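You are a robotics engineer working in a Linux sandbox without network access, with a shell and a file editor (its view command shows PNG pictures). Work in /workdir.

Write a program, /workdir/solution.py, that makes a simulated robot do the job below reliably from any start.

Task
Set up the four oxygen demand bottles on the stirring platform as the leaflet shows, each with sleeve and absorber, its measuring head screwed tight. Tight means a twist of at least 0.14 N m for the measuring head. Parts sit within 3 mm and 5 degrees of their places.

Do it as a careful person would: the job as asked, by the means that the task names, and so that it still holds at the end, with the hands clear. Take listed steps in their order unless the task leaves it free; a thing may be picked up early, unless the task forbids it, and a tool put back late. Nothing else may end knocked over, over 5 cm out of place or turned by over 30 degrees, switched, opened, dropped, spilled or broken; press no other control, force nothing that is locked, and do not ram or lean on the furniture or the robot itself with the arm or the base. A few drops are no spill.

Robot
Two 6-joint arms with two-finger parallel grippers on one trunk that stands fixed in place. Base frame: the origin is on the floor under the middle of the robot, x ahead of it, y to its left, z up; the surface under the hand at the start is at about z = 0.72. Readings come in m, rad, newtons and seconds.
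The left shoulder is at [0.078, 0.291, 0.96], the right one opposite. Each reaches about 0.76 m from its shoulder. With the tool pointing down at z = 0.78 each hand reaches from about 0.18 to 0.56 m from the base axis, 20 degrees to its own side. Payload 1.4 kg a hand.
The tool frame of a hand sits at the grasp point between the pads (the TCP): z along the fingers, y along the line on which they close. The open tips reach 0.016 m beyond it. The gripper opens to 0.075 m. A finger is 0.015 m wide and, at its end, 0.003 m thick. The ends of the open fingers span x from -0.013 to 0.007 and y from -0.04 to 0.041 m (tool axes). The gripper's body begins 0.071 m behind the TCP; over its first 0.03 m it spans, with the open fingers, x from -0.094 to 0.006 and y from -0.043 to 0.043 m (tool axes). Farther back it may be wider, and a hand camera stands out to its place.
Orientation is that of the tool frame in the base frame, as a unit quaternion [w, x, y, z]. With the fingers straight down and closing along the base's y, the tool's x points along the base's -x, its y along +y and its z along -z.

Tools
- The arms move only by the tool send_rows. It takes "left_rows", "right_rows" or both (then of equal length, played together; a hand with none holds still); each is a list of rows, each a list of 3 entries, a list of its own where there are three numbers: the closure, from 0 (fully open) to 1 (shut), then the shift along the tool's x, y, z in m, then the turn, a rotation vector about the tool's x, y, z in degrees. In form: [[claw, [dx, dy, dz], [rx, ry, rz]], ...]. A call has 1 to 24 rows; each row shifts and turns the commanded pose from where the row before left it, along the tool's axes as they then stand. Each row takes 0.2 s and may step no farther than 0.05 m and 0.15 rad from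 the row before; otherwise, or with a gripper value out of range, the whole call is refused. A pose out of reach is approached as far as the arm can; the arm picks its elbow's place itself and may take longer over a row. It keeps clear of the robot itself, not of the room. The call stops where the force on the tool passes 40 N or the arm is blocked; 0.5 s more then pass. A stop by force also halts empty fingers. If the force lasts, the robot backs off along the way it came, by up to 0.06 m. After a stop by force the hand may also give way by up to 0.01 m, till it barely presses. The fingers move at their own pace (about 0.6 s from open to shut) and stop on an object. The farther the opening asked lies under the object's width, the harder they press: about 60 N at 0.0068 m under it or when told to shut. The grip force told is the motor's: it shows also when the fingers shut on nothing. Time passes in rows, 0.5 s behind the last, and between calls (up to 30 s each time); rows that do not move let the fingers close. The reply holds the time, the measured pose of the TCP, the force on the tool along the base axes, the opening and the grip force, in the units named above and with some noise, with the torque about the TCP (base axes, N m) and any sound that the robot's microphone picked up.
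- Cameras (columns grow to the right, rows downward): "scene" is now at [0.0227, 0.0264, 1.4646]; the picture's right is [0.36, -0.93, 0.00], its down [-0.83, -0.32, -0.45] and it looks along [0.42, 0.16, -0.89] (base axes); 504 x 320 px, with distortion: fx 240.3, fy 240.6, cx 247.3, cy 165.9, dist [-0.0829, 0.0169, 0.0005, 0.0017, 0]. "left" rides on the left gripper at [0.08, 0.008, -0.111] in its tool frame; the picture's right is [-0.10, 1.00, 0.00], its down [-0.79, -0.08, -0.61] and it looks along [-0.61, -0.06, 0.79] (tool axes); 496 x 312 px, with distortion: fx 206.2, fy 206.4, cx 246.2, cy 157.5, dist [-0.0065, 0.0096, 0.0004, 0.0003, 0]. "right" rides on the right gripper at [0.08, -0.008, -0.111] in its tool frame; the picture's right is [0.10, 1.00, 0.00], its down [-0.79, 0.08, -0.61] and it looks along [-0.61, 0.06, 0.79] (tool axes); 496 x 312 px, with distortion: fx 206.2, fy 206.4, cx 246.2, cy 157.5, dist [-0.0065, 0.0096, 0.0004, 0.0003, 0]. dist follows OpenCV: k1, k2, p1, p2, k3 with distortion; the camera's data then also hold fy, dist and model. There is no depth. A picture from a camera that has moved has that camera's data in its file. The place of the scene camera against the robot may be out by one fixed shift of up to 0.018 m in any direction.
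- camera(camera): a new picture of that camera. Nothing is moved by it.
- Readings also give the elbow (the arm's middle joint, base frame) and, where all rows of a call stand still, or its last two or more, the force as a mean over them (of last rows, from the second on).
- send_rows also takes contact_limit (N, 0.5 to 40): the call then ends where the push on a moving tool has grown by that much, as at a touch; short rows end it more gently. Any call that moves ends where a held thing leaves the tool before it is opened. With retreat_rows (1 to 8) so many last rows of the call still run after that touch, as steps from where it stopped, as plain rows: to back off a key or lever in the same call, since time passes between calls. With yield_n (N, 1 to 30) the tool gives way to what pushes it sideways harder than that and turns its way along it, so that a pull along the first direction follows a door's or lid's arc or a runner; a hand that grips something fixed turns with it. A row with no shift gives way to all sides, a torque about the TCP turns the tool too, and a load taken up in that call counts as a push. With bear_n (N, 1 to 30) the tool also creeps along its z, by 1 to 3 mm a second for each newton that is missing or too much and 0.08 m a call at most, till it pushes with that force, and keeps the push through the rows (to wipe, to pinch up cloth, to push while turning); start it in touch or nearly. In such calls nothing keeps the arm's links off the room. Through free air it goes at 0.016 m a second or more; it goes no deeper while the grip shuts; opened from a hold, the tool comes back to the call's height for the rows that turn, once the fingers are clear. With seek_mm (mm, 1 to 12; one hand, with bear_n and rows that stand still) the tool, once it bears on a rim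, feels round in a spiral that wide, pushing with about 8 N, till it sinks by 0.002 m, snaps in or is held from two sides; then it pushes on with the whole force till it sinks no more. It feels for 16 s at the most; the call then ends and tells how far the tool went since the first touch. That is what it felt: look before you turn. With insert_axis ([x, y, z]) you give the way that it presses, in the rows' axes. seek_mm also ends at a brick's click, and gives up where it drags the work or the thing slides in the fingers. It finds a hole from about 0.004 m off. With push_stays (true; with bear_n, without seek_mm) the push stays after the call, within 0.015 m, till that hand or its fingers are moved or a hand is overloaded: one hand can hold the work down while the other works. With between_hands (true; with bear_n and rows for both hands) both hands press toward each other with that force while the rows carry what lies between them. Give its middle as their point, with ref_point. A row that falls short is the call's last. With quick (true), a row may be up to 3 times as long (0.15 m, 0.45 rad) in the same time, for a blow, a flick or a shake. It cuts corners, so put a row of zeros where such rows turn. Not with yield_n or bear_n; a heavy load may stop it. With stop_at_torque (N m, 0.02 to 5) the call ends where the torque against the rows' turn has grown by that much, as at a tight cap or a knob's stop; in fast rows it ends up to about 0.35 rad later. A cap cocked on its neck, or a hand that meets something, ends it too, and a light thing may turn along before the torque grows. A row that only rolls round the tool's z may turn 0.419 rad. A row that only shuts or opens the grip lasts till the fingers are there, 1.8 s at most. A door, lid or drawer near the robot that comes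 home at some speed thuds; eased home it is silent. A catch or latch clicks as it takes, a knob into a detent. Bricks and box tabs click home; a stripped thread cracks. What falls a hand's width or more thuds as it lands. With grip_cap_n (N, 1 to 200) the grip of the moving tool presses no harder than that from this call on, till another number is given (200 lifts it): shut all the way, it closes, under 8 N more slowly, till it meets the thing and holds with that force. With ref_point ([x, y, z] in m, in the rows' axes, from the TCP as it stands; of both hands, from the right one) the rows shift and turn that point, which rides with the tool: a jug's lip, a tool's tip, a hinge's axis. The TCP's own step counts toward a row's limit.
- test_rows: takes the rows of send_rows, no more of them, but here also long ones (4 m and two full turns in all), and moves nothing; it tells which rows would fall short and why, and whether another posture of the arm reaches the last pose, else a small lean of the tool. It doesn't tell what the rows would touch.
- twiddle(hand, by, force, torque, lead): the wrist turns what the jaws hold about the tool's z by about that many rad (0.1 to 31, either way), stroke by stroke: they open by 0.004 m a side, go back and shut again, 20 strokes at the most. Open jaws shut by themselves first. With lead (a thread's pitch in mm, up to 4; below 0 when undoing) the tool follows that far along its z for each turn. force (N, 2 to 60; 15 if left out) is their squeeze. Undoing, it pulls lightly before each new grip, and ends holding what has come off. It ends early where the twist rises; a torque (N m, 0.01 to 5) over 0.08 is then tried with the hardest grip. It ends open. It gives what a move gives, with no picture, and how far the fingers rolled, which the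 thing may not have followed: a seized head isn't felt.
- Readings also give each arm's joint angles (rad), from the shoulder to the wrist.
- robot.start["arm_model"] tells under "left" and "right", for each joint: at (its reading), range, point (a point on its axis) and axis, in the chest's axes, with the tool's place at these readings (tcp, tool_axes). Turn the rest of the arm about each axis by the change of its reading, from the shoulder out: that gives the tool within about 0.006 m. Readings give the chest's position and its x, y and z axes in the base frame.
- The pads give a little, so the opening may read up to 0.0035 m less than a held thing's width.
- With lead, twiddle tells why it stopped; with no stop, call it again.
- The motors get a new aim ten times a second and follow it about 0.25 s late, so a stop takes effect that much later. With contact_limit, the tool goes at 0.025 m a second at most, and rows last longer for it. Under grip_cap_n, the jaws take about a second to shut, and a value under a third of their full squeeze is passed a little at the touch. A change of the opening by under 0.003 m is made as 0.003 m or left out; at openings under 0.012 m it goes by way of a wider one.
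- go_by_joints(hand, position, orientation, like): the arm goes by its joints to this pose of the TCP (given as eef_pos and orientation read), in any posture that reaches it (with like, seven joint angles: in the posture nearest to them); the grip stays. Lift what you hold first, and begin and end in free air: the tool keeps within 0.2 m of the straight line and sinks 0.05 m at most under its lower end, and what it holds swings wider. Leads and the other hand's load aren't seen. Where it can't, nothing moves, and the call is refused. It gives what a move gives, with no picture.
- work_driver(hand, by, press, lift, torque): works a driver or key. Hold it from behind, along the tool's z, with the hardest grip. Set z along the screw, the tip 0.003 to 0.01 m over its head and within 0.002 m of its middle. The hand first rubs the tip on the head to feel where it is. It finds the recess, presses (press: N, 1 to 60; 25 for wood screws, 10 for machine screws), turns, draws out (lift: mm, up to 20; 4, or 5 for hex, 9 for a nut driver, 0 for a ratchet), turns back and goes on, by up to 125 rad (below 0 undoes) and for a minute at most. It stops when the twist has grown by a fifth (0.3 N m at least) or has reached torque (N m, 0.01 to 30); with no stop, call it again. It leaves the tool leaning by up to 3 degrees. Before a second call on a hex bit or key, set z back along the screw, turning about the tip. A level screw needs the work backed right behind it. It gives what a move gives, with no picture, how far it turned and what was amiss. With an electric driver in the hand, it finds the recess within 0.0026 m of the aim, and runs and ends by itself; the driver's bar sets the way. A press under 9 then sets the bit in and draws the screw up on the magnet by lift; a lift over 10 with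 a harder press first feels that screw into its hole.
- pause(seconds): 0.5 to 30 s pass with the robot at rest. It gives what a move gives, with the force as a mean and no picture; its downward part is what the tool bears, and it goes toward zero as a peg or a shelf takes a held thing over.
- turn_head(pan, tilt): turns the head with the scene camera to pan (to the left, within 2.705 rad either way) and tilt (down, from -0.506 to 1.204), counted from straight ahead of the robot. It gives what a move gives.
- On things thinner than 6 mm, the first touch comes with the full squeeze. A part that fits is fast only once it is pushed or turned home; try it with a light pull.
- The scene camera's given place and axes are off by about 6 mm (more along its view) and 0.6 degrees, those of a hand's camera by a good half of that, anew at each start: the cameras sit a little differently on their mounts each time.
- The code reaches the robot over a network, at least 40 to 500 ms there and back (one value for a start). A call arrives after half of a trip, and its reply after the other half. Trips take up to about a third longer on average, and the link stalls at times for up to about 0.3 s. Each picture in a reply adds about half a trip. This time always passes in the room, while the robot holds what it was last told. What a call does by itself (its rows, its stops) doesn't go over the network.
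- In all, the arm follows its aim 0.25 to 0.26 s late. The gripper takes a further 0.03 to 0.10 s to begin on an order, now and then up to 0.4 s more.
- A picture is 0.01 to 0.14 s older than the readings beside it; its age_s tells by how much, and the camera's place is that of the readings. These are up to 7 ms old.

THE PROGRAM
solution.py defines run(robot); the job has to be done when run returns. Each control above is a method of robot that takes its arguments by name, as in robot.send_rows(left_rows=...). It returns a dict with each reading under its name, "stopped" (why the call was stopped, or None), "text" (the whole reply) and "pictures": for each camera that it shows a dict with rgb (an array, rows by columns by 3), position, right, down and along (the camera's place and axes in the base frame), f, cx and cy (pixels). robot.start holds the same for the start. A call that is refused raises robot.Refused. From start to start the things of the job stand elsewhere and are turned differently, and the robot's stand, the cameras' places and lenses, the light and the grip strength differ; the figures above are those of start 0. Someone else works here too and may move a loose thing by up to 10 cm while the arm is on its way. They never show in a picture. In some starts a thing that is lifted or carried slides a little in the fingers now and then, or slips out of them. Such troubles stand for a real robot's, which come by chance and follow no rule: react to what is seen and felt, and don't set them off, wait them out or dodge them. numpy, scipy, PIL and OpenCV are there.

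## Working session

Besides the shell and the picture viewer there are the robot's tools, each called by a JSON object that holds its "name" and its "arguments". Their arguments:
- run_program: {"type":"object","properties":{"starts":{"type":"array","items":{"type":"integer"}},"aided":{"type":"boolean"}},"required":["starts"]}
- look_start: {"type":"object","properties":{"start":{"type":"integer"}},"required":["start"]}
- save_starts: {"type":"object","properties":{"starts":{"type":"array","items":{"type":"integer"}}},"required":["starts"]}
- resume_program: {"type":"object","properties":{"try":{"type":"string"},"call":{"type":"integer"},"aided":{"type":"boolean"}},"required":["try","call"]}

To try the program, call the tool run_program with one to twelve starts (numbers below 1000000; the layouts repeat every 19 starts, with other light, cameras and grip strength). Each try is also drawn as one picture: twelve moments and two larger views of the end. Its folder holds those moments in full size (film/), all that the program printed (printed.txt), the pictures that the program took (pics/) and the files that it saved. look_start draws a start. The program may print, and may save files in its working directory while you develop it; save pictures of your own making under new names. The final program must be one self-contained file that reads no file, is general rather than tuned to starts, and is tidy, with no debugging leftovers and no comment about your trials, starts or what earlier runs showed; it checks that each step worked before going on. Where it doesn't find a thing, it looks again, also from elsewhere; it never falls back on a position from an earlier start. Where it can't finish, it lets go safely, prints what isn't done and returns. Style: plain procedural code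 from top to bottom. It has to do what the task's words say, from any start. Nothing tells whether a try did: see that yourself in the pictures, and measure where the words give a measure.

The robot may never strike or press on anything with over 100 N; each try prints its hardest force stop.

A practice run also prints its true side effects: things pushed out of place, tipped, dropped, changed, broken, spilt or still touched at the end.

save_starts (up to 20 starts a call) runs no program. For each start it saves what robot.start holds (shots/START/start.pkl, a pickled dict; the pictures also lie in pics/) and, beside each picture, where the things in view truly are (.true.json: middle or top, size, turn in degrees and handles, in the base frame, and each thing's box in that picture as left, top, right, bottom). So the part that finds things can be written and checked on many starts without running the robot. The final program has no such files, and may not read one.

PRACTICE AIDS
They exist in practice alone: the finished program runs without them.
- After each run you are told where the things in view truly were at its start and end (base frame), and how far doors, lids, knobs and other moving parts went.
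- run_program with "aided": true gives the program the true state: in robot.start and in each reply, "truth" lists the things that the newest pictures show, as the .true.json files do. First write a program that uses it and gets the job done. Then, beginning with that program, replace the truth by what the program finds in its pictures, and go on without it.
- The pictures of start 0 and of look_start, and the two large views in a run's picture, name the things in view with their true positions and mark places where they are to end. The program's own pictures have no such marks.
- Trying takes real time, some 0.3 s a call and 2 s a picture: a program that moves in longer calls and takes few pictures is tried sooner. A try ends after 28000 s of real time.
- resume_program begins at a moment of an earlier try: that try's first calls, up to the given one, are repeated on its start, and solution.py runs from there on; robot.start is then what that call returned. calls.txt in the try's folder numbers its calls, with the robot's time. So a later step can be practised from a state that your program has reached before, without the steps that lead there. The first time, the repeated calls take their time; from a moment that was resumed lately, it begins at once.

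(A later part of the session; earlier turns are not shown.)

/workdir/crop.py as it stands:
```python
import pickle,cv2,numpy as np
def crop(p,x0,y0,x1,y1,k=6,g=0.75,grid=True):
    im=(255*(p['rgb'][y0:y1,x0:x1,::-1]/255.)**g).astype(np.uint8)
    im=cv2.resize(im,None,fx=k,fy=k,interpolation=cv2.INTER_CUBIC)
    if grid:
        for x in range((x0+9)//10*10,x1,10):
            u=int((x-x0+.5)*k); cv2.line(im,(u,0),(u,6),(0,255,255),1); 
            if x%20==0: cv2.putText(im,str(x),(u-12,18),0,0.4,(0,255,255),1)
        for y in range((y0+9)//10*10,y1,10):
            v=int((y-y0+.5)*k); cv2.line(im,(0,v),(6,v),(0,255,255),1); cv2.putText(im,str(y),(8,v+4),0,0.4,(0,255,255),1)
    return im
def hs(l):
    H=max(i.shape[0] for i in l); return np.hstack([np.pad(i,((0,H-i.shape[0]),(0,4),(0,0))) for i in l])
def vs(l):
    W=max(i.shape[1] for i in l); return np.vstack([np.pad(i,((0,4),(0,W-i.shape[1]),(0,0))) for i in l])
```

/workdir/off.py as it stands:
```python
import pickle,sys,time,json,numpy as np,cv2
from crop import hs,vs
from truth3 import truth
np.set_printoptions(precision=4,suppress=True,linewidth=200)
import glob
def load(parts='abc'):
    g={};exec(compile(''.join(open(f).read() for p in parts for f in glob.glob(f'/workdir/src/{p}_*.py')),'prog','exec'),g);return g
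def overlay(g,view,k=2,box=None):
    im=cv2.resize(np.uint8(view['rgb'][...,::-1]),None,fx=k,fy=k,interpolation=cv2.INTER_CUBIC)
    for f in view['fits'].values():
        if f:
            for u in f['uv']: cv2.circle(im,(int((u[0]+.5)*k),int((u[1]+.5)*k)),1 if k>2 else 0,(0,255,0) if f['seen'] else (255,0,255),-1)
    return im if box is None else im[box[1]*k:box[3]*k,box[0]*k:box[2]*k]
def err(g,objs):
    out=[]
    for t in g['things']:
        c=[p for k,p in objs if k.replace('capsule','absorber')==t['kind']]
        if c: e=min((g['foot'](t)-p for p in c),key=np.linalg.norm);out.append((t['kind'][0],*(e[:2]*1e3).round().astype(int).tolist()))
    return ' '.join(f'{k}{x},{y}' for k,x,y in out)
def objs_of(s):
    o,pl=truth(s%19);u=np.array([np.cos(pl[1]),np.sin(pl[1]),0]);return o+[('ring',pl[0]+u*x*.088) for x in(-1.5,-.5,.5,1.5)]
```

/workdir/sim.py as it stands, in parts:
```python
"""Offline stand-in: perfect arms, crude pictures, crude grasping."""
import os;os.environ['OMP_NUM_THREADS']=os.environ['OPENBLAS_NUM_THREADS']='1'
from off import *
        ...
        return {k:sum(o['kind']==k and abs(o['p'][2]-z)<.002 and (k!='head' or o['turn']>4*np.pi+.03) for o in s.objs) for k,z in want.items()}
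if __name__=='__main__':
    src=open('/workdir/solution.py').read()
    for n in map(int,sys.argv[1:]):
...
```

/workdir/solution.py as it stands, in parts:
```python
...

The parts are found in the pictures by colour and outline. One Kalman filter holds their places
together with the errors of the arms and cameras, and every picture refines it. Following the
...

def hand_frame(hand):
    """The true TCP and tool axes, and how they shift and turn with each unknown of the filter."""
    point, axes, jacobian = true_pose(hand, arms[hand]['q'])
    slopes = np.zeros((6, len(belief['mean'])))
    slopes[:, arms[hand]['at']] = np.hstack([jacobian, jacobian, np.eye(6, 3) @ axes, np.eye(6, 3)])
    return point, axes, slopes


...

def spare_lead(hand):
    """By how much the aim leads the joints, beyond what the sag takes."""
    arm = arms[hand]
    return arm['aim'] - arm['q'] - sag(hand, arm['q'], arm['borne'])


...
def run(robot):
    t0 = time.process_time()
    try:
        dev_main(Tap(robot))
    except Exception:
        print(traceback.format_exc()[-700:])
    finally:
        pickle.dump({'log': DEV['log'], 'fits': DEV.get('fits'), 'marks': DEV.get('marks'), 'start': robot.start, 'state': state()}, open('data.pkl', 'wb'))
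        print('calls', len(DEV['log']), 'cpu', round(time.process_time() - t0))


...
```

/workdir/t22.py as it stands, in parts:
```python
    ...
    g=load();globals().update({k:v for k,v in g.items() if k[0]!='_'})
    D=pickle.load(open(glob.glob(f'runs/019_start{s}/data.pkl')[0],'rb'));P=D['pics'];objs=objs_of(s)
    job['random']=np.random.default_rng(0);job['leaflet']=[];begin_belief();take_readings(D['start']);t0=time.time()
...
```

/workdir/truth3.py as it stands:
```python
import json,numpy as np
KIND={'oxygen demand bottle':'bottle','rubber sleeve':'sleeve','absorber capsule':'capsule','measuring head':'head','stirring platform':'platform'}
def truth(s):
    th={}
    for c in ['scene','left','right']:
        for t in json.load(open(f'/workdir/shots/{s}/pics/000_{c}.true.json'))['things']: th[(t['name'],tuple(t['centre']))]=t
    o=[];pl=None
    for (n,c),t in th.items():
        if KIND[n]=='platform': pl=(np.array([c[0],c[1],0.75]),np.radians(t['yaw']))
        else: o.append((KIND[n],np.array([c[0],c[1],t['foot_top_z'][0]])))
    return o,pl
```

{"name": "run_program", "arguments": {"starts": [3], "aided": true}}

```text
start 3: the program ran to its end; ended at 829 s after 523 calls; force stops 0; side effects: none; picture: runs/022_start3/film.png
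truly, at the start (base frame, m): stirring platform middle [0.521, 0.054, 0.741], turned -91.0 degrees; oxygen demand bottle middle [0.694, 0.385, 0.782], turned -129.0 degrees; rubber sleeve middle [0.363, 0.016, 0.743], turned -117.0 degrees; absorber capsule middle [0.4, -0.059, 0.752], turned -109.0 degrees; oxygen demand bottle middle [0.476, 0.333, 0.782], turned 84.0 degrees; rubber sleeve middle [0.545, 0.458, 0.743], turned -144.0 degrees; absorber capsule middle [0.386, -0.099, 0.752], turned -109.0 degrees; oxygen demand bottle middle [0.46, 0.432, 0.782], turned 119.0 degrees; rubber sleeve middle [0.422, 0.01, 0.743], turned 90.0 degrees; absorber capsule middle [0.372, -0.138, 0.752], turned -109.0 degrees; oxygen demand bottle middle [0.66, 0.127, 0.782], turned 75.0 degrees; rubber sleeve middle [0.298, -0.102, 0.743], turned 77.0 degrees; absorber capsule middle [0.359, -0.178, 0.752], turned -109.0 degrees; measuring head middle [0.396, -0.297, 0.747], turned 153.0 degrees; measuring head middle [0.542, -0.209, 0.747], turned 75.0 degrees; measuring head middle [0.716, -0.278, 0.747], turned 68.0 degrees
truly, at the end (base frame, m): stirring platform middle [0.521, 0.054, 0.741], turned -91.0 degrees; oxygen demand bottle middle [0.521, 0.01, 0.81], turned 174.0 degrees; rubber sleeve middle [0.521, 0.184, 0.879], turned -88.0 degrees; absorber capsule middle [0.4, -0.059, 0.752], turned -109.0 degrees; oxygen demand bottle middle [0.522, 0.186, 0.81], turned 26.0 degrees; rubber sleeve middle [0.52, 0.01, 0.862], turned 166.0 degrees; absorber capsule middle [0.386, -0.099, 0.752], turned -109.0 degrees; oxygen demand bottle middle [0.523, 0.098, 0.81], turned 61.0 degrees; rubber sleeve middle [0.523, 0.099, 0.862], turned 87.0 degrees; absorber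 capsule middle [0.372, -0.138, 0.752], turned -109.0 degrees; oxygen demand bottle middle [0.519, -0.078, 0.81], turned 52.0 degrees; rubber sleeve middle [0.518, -0.079, 0.862], turned 59.0 degrees; absorber capsule middle [0.359, -0.178, 0.752], turned -109.0 degrees; measuring head middle [0.396, -0.297, 0.747], turned 153.0 degrees; measuring head middle [0.598, -0.383, 0.747], turned 13.0 degrees; measuring head middle [0.542, -0.209, 0.747], turned 75.0 degrees
recover s11 375; recover s8 392; recover s8 444; recover s8 472; recover s20 482; recover s21 491; recover s22 500; recover s23 509; recover s24 518; Not done: sleeve
[None, None, None, None]
calls 523 cpu 28
```

```bash
cd /workdir && grep -v "new " runs/022_start3/dev.txt | sed -n '11,200p' | sed -E 's/ [a-z][0-9]+( |$)/ /g; s/ [a-z][0-9]+( |$)/ /g;s/  +/ /g' | grep -v -E "look [a-z]+ ok ?$" | cut -c1-170 | head -120
```

```text
#24 CARRY [0.6654 0.1297 0.7198] left [ 45. -16. -39.] 0.1
#31 close_in True left [-0.5, -0.2, -0.8]
#33 take True open 0.0556 35.8
#40 look left ok h7 b14*
#41 look right ok R0 R3 s10 b14* 
#47 look left ok h7 b14*
#48 look right ok R0 R1 R3 s10 b14* 
#48 line_up True err [-1.4, 0.0, -1.5] in hand [-1.0, -0.3, -76.1] [-0.2 0.7] open 0.0556 TRUE dz 0.4 tilt 0
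#55 look left ok h7 B14!*
#56 look right ok R0 R1 R3 s10 b14* 
#56 line_up True err [0.4, 0.3, -0.3] in hand [-0.9, -0.3, -76.1] [-0.2 0.6] open 0.0556 TRUE dz 0.2 tilt 1
#57 lower True 4.2
#59 lower False 10.4
#62 look left ok h7 b14*
#63 look right ok R0 R1 R3 s10 b14* 
#63 line_up True err [0.5, 0.0, -2.0] in hand [-1.2, -0.3, -76.0] [-0.1 1.1] open 0.0556 TRUE dz -0.1 tilt 1
#67 look left ok h7 b14*
#68 look right ok R0 R1 R3 s10 b14* 
#75 look left ok h7 b14*
#76 look right ok R0 R1 R3 s10 B13 b14* 
#76 line_up True err [-0.5, -0.3, -0.1] in hand [-1.3, -0.2, -76.1] [-0. 1.] open 0.0556 TRUE dz 0.0 tilt 1
#78 lower False 6.8
#86 look left ok h7 b14*
#87 look right ok R0 R1 R3 s10 b14* 
#87 line_up True err [-0.7, -0.8, 1.3] in hand [-1.9, -0.3, -75.7] [-0.1 2.4] open 0.0556 TRUE dz -0.4 tilt 1
#93 look left ok h7 b14*
#94 look right ok R0 R1 R3 s10 B13 b14!* 
#99 look left ok h7 b14*
#100 look right ok R0 R1 R3 s10 b14* 
#100 line_up True err [-0.5, -0.3, 0.4] in hand [-1.0, -0.3, -76.2] [-0.2 0.8] open 0.0556 TRUE dz 0.5 tilt 1
#101 lower True 2.3
#102 lower True 1.2
#106 look left ok b14
#107 look right ok R0 R1 R3 s10 b15 
#107 seated True [0.9, 0.1, -1.2] [0.5 0.4] TRUE 0.748 0
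#107 CARRY [0.6994 0.387 0.7199] left [ 50. -0. -56.] 0.3
#122 close_in True left [0.4, -0.6, -0.2]
#124 take True open 0.0545 35.6
#132 look left ok H7 B15!* A18 
#133 look right ok R0 R1 b12 b15*
#133 line_up True err [0.3, 1.0, 1.0] in hand [-1.0, -0.0, -76.3] [ 0.2 -0.3] open 0.0545 TRUE dz 0.0 tilt 1
#136 look left ok H7 b15* A18 
#137 look right ok r3 b14 b15*
#137 line_up True err [0.7, -0.5, -0.7] in hand [-0.8, -0.1, -76.4] [ 0.1 -0.2] open 0.0545 TRUE dz -0.4 tilt 1
#139 lower False 5.3
#144 look left ok H7 B15* A18 
#145 look right ok r3 b14 b15*
#145 line_up True err [0.1, -0.6, -0.3] in hand [-0.6, -0.1, -76.4] [ 0.2 -0.5] open 0.0545 TRUE dz 0.2 tilt 1
#149 look left ok H7 b15* A18 
#150 look right ok r3 b14 b15*
#152 look left ok H7 b15* A18 
#153 look right ok r3 b14 b15*
#153 line_up True err [-0.4, -0.2, -0.2] in hand [-0.7, -0.2, -76.6] [ 0.1 -0.3] open 0.0545 TRUE dz 0.1 tilt 1
#154 lower True 0.3
#155 lower True 1.1
#159 look left ok H7 a17 
#160 look right ok r3 b14! 
#160 seated True [0.2, -0.3, -0.6] [-0.2 0.6] TRUE 0.748 0
#160 CARRY [0.4646 0.4339 0.7201] left [ 35. 2. -55.] 0.5
#165 look left ok b13
#171 close_in True left [0.6, 0.1, 0.3]
#173 take True open 0.0554 35.3
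#184 look left ok h4 b12* B15 A18! 
#185 look right ok r3 b12* 
#188 look left ok h4 b12* a17 a18! 
#189 look right ok r3 b12* 
#189 line_up True err [-0.2, -1.8, 1.5] in hand [0.6, 0.1, -77.4] [0.1 0.8] open 0.0554 TRUE dz 0.5 tilt 0
#193 look left ok h4 b12* a17 
#194 look right ok r3 b12!* 
#197 look left ok h4 b12* a17 
#198 look right ok r3 b12!* 
#204 look left ok h4 B12!* a17 
#205 look right ok r3 B12* 
#205 line_up False err [-0.4, 0.5, -0.0] in hand [0.5, -5.3, -81.4] [-1.7 1.1] open 0.0554 TRUE dz 4.0 tilt 1
#208 look left ok h4 b12* a17 
#209 look right ok r3 b12* 
#214 look left ok h4 b12!* a17 
#215 look right ok r3 b12!* 
#215 line_up True err [1.3, 0.9, 1.2] in hand [1.0, -1.6, -75.9] [-0.1 -0.6] open 0.0554 TRUE dz -1.2 tilt 1
#218 look left ok h4 b12!* a17 
#219 look right ok r3 b12* 
#219 line_up True err [0.7, 1.0, -0.8] in hand [0.5, -0.0, -77.4] [0.2 1.7] open 0.0554 TRUE dz 0.7 tilt 0
#220 lower True 2.7
#221 lower True 1.1
#225 look left ok h4 b12 a17 
#226 look right ok r3 b15
#226 seated True [0.5, -0.1, -0.5] [-0.2 0.4] TRUE 0.748 0
#226 CARRY [0.4802 0.3348 0.72 ] left [ 30. 5. -54.] 0.3
#231 look left ok B12! 
#235 look left ok B12 
#237 close_in True left [-0.0, 0.2, -0.8]
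#239 take True open 0.0546 35.7
#246 look left ok r3 b12 b13* a17 
#247 look right ok s9 B13* 
#247 line_up True err [0.4, -0.9, -0.1] in hand [1.0, -0.3, -76.5] [-0. 0.4] open 0.0546 TRUE dz 1.3 tilt 0
#250 look left ok r3 b12 b13* a17 
#251 look right ok s9 B13* 
#259 look left ok r3 b12 b13* a17 
#260 look right ok s9 B13* 
#260 line_up True err [-0.1, -0.0, 1.1] in hand [1.1, -0.3, -76.8] [0.1 1.2] open 0.0546 TRUE dz 1.2 tilt 1
#261 lower True 4.2
#262 lower True 3.3
#266 look left ok r3 s10 b14 a18 
#267 look right ok s9 
#267 seated True [-1.0, -0.3, -0.5] [-0.3 0.2] TRUE 0.748 0
#267 CARRY [ 0.3013 -0.1011 0.7201] right [25. 48. 26.] 0.1
#271 look right ok r3 H7 b12 a17 
#279 look right ok R0 R2 H7 B12 
#286 close_in True right [-0.0, -0.1, 1.2]
#288 take True open 0.0126 6.3
#297 look right ok R0 s10* b15
#298 look left ok s10* a17 
#298 line_up True err [0.9, 1.6, -1.2] in hand [2.1, 0.5, -57.8] [0. 0.7] open 0.0125 TRUE [0.0, 1.0] dz 0.5 tilt 1
#303 look right ok r3 S10* b15
#304 look left ok s10* a17 
#304 line_up True err [0.2, 0.6, -1.4] in hand [2.3, 0.5, -57.8] [0. 0.4] open 0.0125 TRUE [-1.0, 0.0] dz 0.6 tilt 2
#305 lower True 3.8
#306 lower True 1.8
#310 look right ok r3 b13 
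#311 look left ok s10 a17 
```

```bash
cd /workdir && ls runs/022_start3/pics | sed -n '7,12p'; ls runs/022_start3/pics | wc -l; cat > show.py <<'E'
from off import *
import os
def run_dir(r): return sorted(glob.glob(f'/workdir/runs/{r}*'))[0]
def data(r):
    d=run_dir(r);D=pickle.load(open(d+'/data.pkl','rb'));files=sorted(glob.glob(d+'/pics/*.png'),key=lambda f:int(os.path.basename(f).split('_')[0]));files=[f for f in files if not os.path.basename(f).startswith('000_')]
    calls=[i+1 for i,(n,k,r) in enumerate(D['log']) if n=='camera'];D['file']=dict(zip(calls,files));assert len(calls)==len(files),(len(calls),len(files));return D
def pic(D,n,k=2,box=None,dots=True):
    im=cv2.imread(D['file'][n]);im=(255*(im/255.)**.75).astype(np.uint8);im=cv2.resize(im,None,fx=k,fy=k,interpolation=cv2.INTER_CUBIC)
    for name,f in D['fits'].get(n,{}).items() if dots else []:
        c=(0,255,0) if f['seen'] else (255,0,255)
        for u in f['uv']: cv2.circle(im,(int((u[0]+.5)*k),int((u[1]+.5)*k)),1 if k>2 else 0,c,-1)
        u=f['uv'][f['uv'][:,1].argmin()]*k;cv2.putText(im,f"{name} {f['support']*100:.0f} {f['contrast']*100:.0f}",(int(u[0])-25,int(u[1])-4),0,.38,(0,255,255),1)
    if box: im=im[int(box[1]*k):int(box[3]*k),int(box[0]*k):int(box[2]*k)].copy()
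    cv2.putText(im,str(n),(3,14),0,.5,(0,0,255),2);return im
if __name__=='__main__':
    a=sys.argv[1:];D=data(a[0]);k=float(os.environ.get('K',1.5));box=eval(os.environ.get('B','None'));c=int(os.environ.get('C',2));ims=[pic(D,int(n),k,box,not os.environ.get('N')) for n in a[1:]]
    cv2.imwrite('/workdir/v/x.png',vs([hs(ims[i:i+c]) for i in range(0,len(ims),c)]))
E
python3 show.py 022 55 56 204 205 259 260
```

```text
002_left.json
002_left.png
004_right.json
004_right.png
007_scene.json
007_scene.png
264
```

View /workdir/v/x.png

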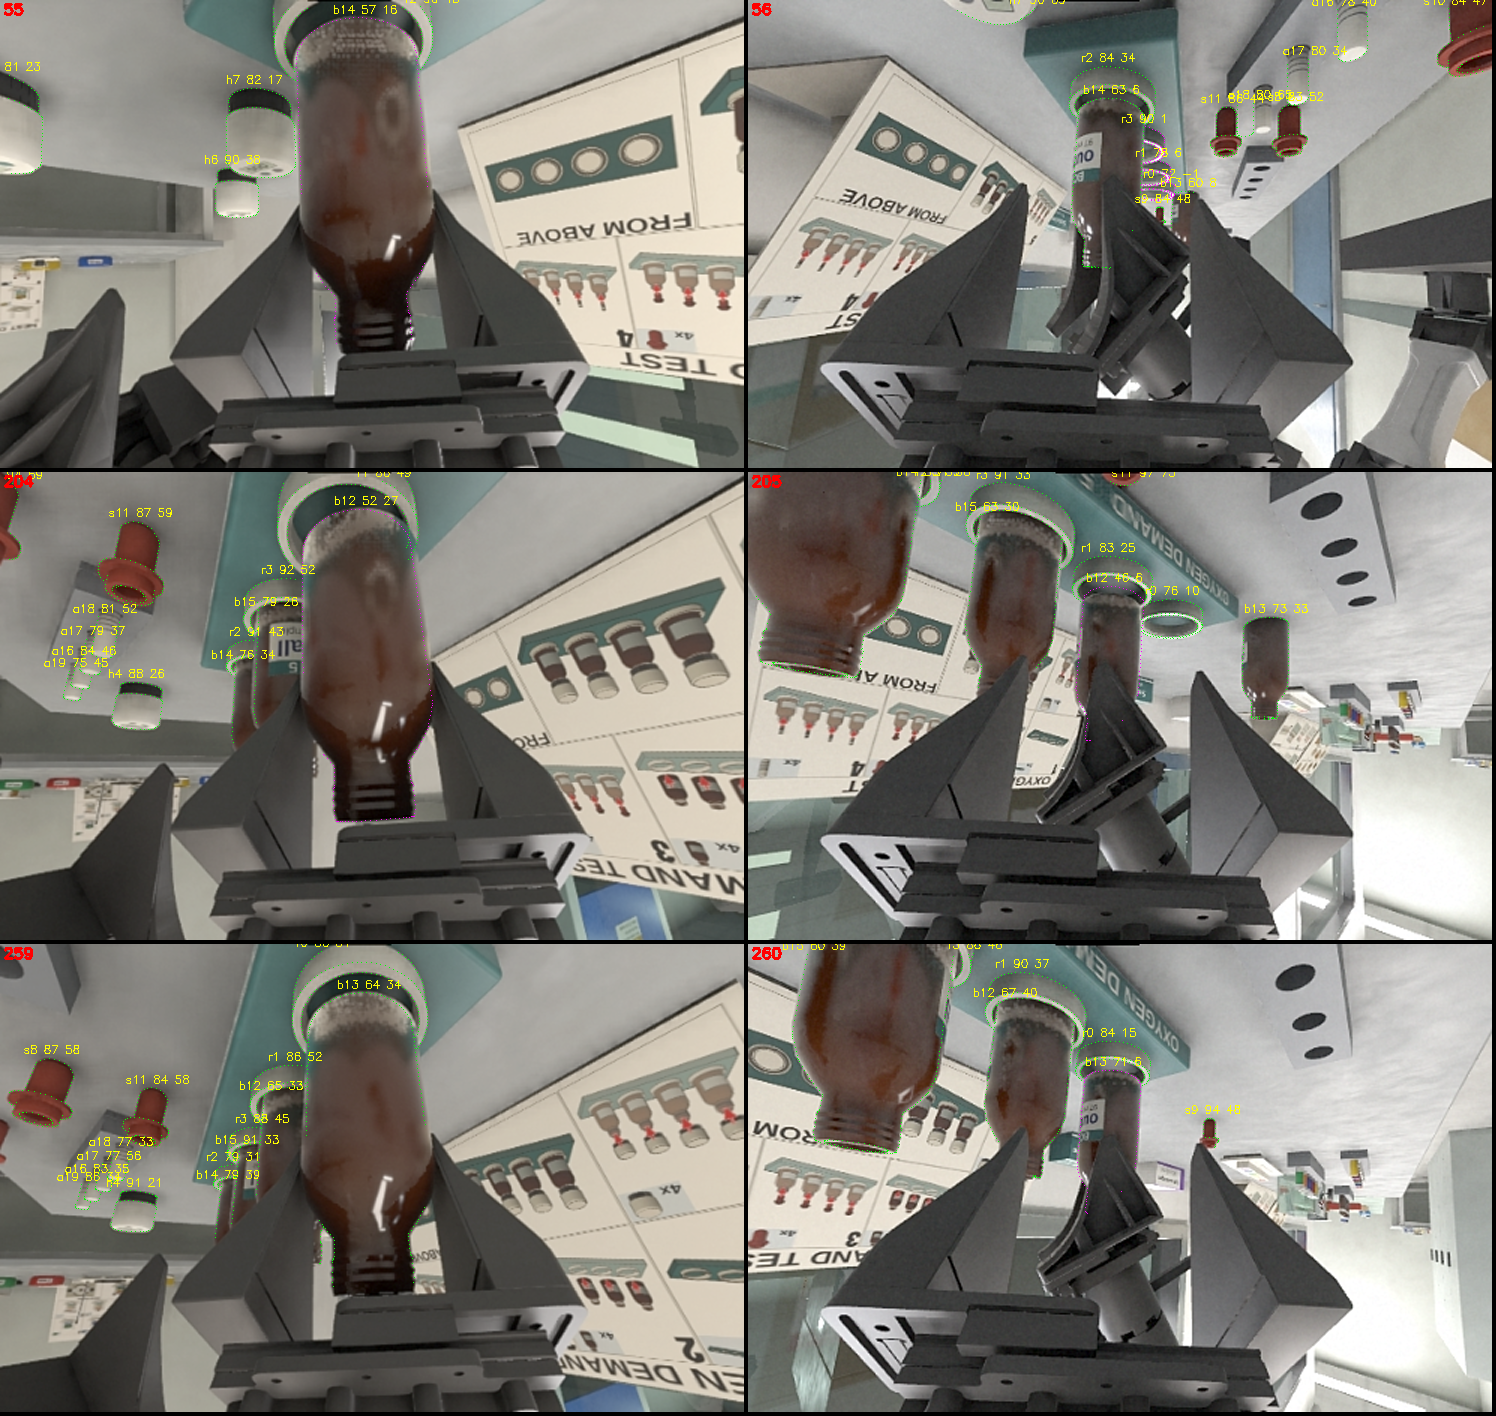

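```bash
cd /workdir && cat > replay.py <<'E'
import os;os.environ['OMP_NUM_THREADS']=os.environ['OPENBLAS_NUM_THREADS']='1'
from show import *
class Done(BaseException): pass
class Replay:
    class Refused(Exception): pass
    def __init__(s,r,until=10**9,hook=None): s.D=data(r);s.start=s.D['start'];s.n=0;s.until=min(until,len(s.D['log']));s.hook=hook
    def __getattr__(s,name):
        def call(**kw):
            if s.n>=s.until: raise Done()
            n,k,r=s.D['log'][s.n];s.n+=1
            if n!=name: print('diverged',s.n,n,name);raise Done()
            if n=='camera': r=dict(r,pictures={c:dict(p,rgb=cv2.imread(s.D['file'][s.n])[...,::-1].copy()) for c,p in r['pictures'].items()})
            return r
        return call
def program(r=None):
    g={};f=run_dir(r)+'/solution.py' if r else '/workdir/solution.py';os.makedirs('/tmp/rp',exist_ok=True);os.chdir('/tmp/rp');exec(compile(open(f).read(),f,'exec'),g);return g
def replay(g,rob):
    try: g['dev_main'](g['Tap'](rob))
    except Done: pass
    os.chdir('/workdir')
E
cat > t26.py <<'E'
from replay import *
r=sys.argv[1];lo,hi=int(sys.argv[2]),int(sys.argv[3]);g=program(r);rob=Replay(r,hi);D=np.degrees
inner=g['play']
def play(hand,aims,**k):
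    a=g['arms'][hand];q0,a0,p0=a['q'].copy(),a['aim'].copy(),g['hand_frame'](hand)[0];res=inner(hand,aims,**k)
    if rob.n>=lo: print(rob.n,hand[0],sys._getframe(1).f_code.co_name[:3],'daim',D(a['aim']-a0).round(2),'dq',D(a['q']-q0).round(2),'lead',D(g['spare_lead'](hand)).round(2),'dP',((g['hand_frame'](hand)[0]-p0)*1e3).round(1))
    return res
g['play']=play;replay(g,rob)
E
python3 t26.py 022 42 79 | sed 's/  */ /g'
```

```text
42 l set daim [-0.38 -1.35 0.58 -0.45 -0.45 0.59] dq [-0.08 -0.07 0.46 -0.45 0.17 0.06] lead [-0.25 -0.45 0.67 -0.32 -0.33 0.45] dP [ 0.4 1.4 -1.2]
43 l set daim [-0.11 -0.42 0.21 -0.1 -0.26 0.31] dq [-0.01 -0.05 0.25 -0.32 0. 0.4 ] lead [-0.35 -0.81 0.63 -0.1 -0.59 0.36] dP [-0.1 -0.1 -0.4]
44 l set daim [-0.1 -0.37 0. 0.3 -0.27 0. ] dq [-0.16 0.03 -0.02 0.09 -0.41 0. ] lead [-0.3 -1.22 0.64 0.1 -0.44 0.35] dP [ 0.2 0.7 -0.4]
45 l set daim [ 0. -0.4 0. 0.08 0.38 0. ] dq [-0. -0.36 0.02 0.19 0.12 0.11] lead [-0.29 -1.25 0.63 -0.01 -0.18 0.24] dP [0.2 0.3 3.1]
46 l set daim [ 0. 0. 0. -0.39 -0.11 0. ] dq [-0.04 -0.07 -0.07 0.11 0.01 0.23] lead [-0.25 -1.18 0.7 -0.51 -0.3 0.01] dP [0.3 0.2 0.9]
49 l set daim [ 0. 1.2 0.87 -1.53 -0.06 -0.38] dq [ 0.06 0.02 0.26 -0.93 -0.02 0. ] lead [-0.31 0. 1.31 -1.08 -0.35 -0.37] dP [ 1.1 -1.7 0.4]
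50 l set daim [-0.1 0.31 0.66 -0.8 0. -0.22] dq [-0.1 0.04 0.82 -1.08 -0.12 0. ] lead [-0.3 0.27 1.15 -0.78 -0.22 -0.6 ] dP [ 0.3 1. -3.1]
51 l set daim [ 0. 0.28 0. 0.38 0. -0.23] dq [ 0.07 -0.02 0.97 -0.17 0.01 -0.4 ] lead [-0.37 0.56 0.17 -0.26 -0.24 -0.42] dP [-3.4 2.5 -5.7]
52 l set daim [ 0. 0. 0. -0.8 0.39 0. ] dq [-0.21 -0. -0.06 -0.69 -0.01 -0.34] lead [-0.16 0.56 0.24 -0.33 0.15 -0.07] dP [4. 0.5 2.1]
53 l set daim [ 0. 0. 0. 0. -0.9 0. ] dq [-0.03 0.05 0.1 -0.61 -0.57 -0. ] lead [-0.14 0.52 0.14 0.3 -0.17 -0.07] dP [ 0.3 -2. 0.3]
54 l set daim [ 0. 0. 0. 0.37 -0.31 0. ] dq [ 0.02 -0.02 0.02 0.54 -0. 0. ] lead [-0.15 0.54 0.12 0.11 -0.48 -0.08] dP [-1.6 1.1 -1.2]
57 l fol daim [ 0. 1.19 1.06 -2.38 0. 0. ] dq [ 0. 0.95 0.46 -1.65 -0. 0. ] lead [-0.16 0.78 0.72 -0.61 -0.47 -0.08] dP [ 1. -0.8 -8.4]
58 l fol daim [ 0. 0.86 0.27 -1.39 0. 0. ] dq [ 0.01 0.12 -0.01 -0.3 -0. 0. ] lead [-0.16 1.52 1. -1.69 -0.47 -0.08] dP [ 0.6 -0.6 -0.4]
59 l fol daim [ 0. 0.08 -0.05 -0.24 0. 0. ] dq [ 0.04 0.04 -0. 0.02 -0.01 0. ] lead [-0.2 1.57 0.95 -1.95 -0.46 -0.08] dP [-0.4 -0.2 -0.4]
60 l fol daim [-0. -3.69 -2.58 5.08 0. 0. ] dq [-0.08 -1. -1.44 2.72 -0.09 -0.01] lead [-0.11 -1.13 -0.19 0.39 -0.37 -0.07] dP [ 0.5 0.7 12.9]
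61 l set daim [ 0.46 -0.27 -0.74 1.42 0.79 0.56] dq [ 0.2 -0.18 -0.79 1.38 0.18 0.34] lead [ 0.15 -1.23 -0.14 0.4 0.24 0.14] dP [-1.3 -0.7 3.7]
64 l set daim [ 0.2 0. 1.69 -2.06 0.4 0.18] dq [ 0.09 -0.04 0.35 -1. 0.2 0.18] lead [ 0.25 -1.18 1.21 -0.62 0.44 0.15] dP [ 1.1 -1.5 0.5]
65 l set daim [ 0. 0. 1.09 -0.95 0.24 0. ] dq [ 0.13 -0.03 0.8 -0.54 0.7 -0. ] lead [ 0.12 -1.15 1.49 -1.04 -0.04 0.16] dP [-1.1 1.8 -3.5]
66 l set daim [ 0. 0. 0.45 -0.51 -0.41 0. ] dq [ 0.02 -0.04 0.59 -0.49 -0. 0.12] lead [ 0.09 -1.12 1.35 -1.06 -0.44 0.04] dP [-1.1 0.5 -2.3]
69 l set daim [ 0. 0. 0. -0.08 -0.27 0. ] dq [ 0.02 -0.04 0.41 -0.56 -0.58 -0.11] lead [ 0.07 -1.09 0.95 -0.57 -0.11 0.15] dP [-1.2 -1.4 -0.9]
70 l set daim [0. 0. 0. 0. 0.27 0. ] dq [-0.08 -0.11 0.28 -0.12 -0.01 0. ] lead [ 0.15 -0.98 0.66 -0.45 0.17 0.15] dP [-0.1 1.1 -0.5]
71 l set daim [ 0. 0. 0. -0.52 0. 0. ] dq [ 0.04 -0.03 -0. -0.54 0.07 0.11] lead [ 0.11 -0.94 0.67 -0.4 0.09 0.04] dP [ 1.3 -1.5 1.7]
72 l set daim [0. 0. 0. 0.26 0.12 0. ] dq [-0.06 0.05 -0.01 0.01 -0.01 -0.11] lead [ 0.17 -0.99 0.68 -0.15 0.22 0.15] dP [ 0.4 0.6 -0.4]
73 l set daim [ 0. 0. 0. 0.24 -0.38 0. ] dq [0.08 0. 0.02 0.01 0.01 0.11] lead [ 0.09 -1. 0.66 0.07 -0.16 0.03] dP [-0.7 -0.6 -0.2]
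74 l set daim [0. 0. 0. 0.21 0.26 0. ] dq [ 0.01 -0.06 0.01 0.37 0. -0.11] lead [ 0.08 -0.93 0.65 -0.1 0.09 0.15] dP [-0.9 0.8 -0.3]
77 l fol daim [-0. 2.3 0.91 -2.21 -0. 0. ] dq [ 0.05 0.39 0.79 -1.64 0.02 0.11] lead [ 0.04 0.99 0.78 -0.64 0.08 0.04] dP [ 0.3 -0.9 -4.9]
78 l fol daim [ 0. -0.06 0.41 -0.85 0. 0. ] dq [ 0.02 0.04 0.52 -1.04 -0.01 0. ] lead [ 0.02 0.89 0.67 -0.43 0.08 0.04] dP [ 0.5 -0.7 -1.2]
79 l fol daim [ 0. -3.12 -1.63 3. 0. 0. ] dq [-0.17 -0.72 -1.31 2.3 -0.07 -0.11] lead [ 0.19 -1.52 0.35 0.25 0.16 0.15] dP [ 1.3 1.2 10.2]
```

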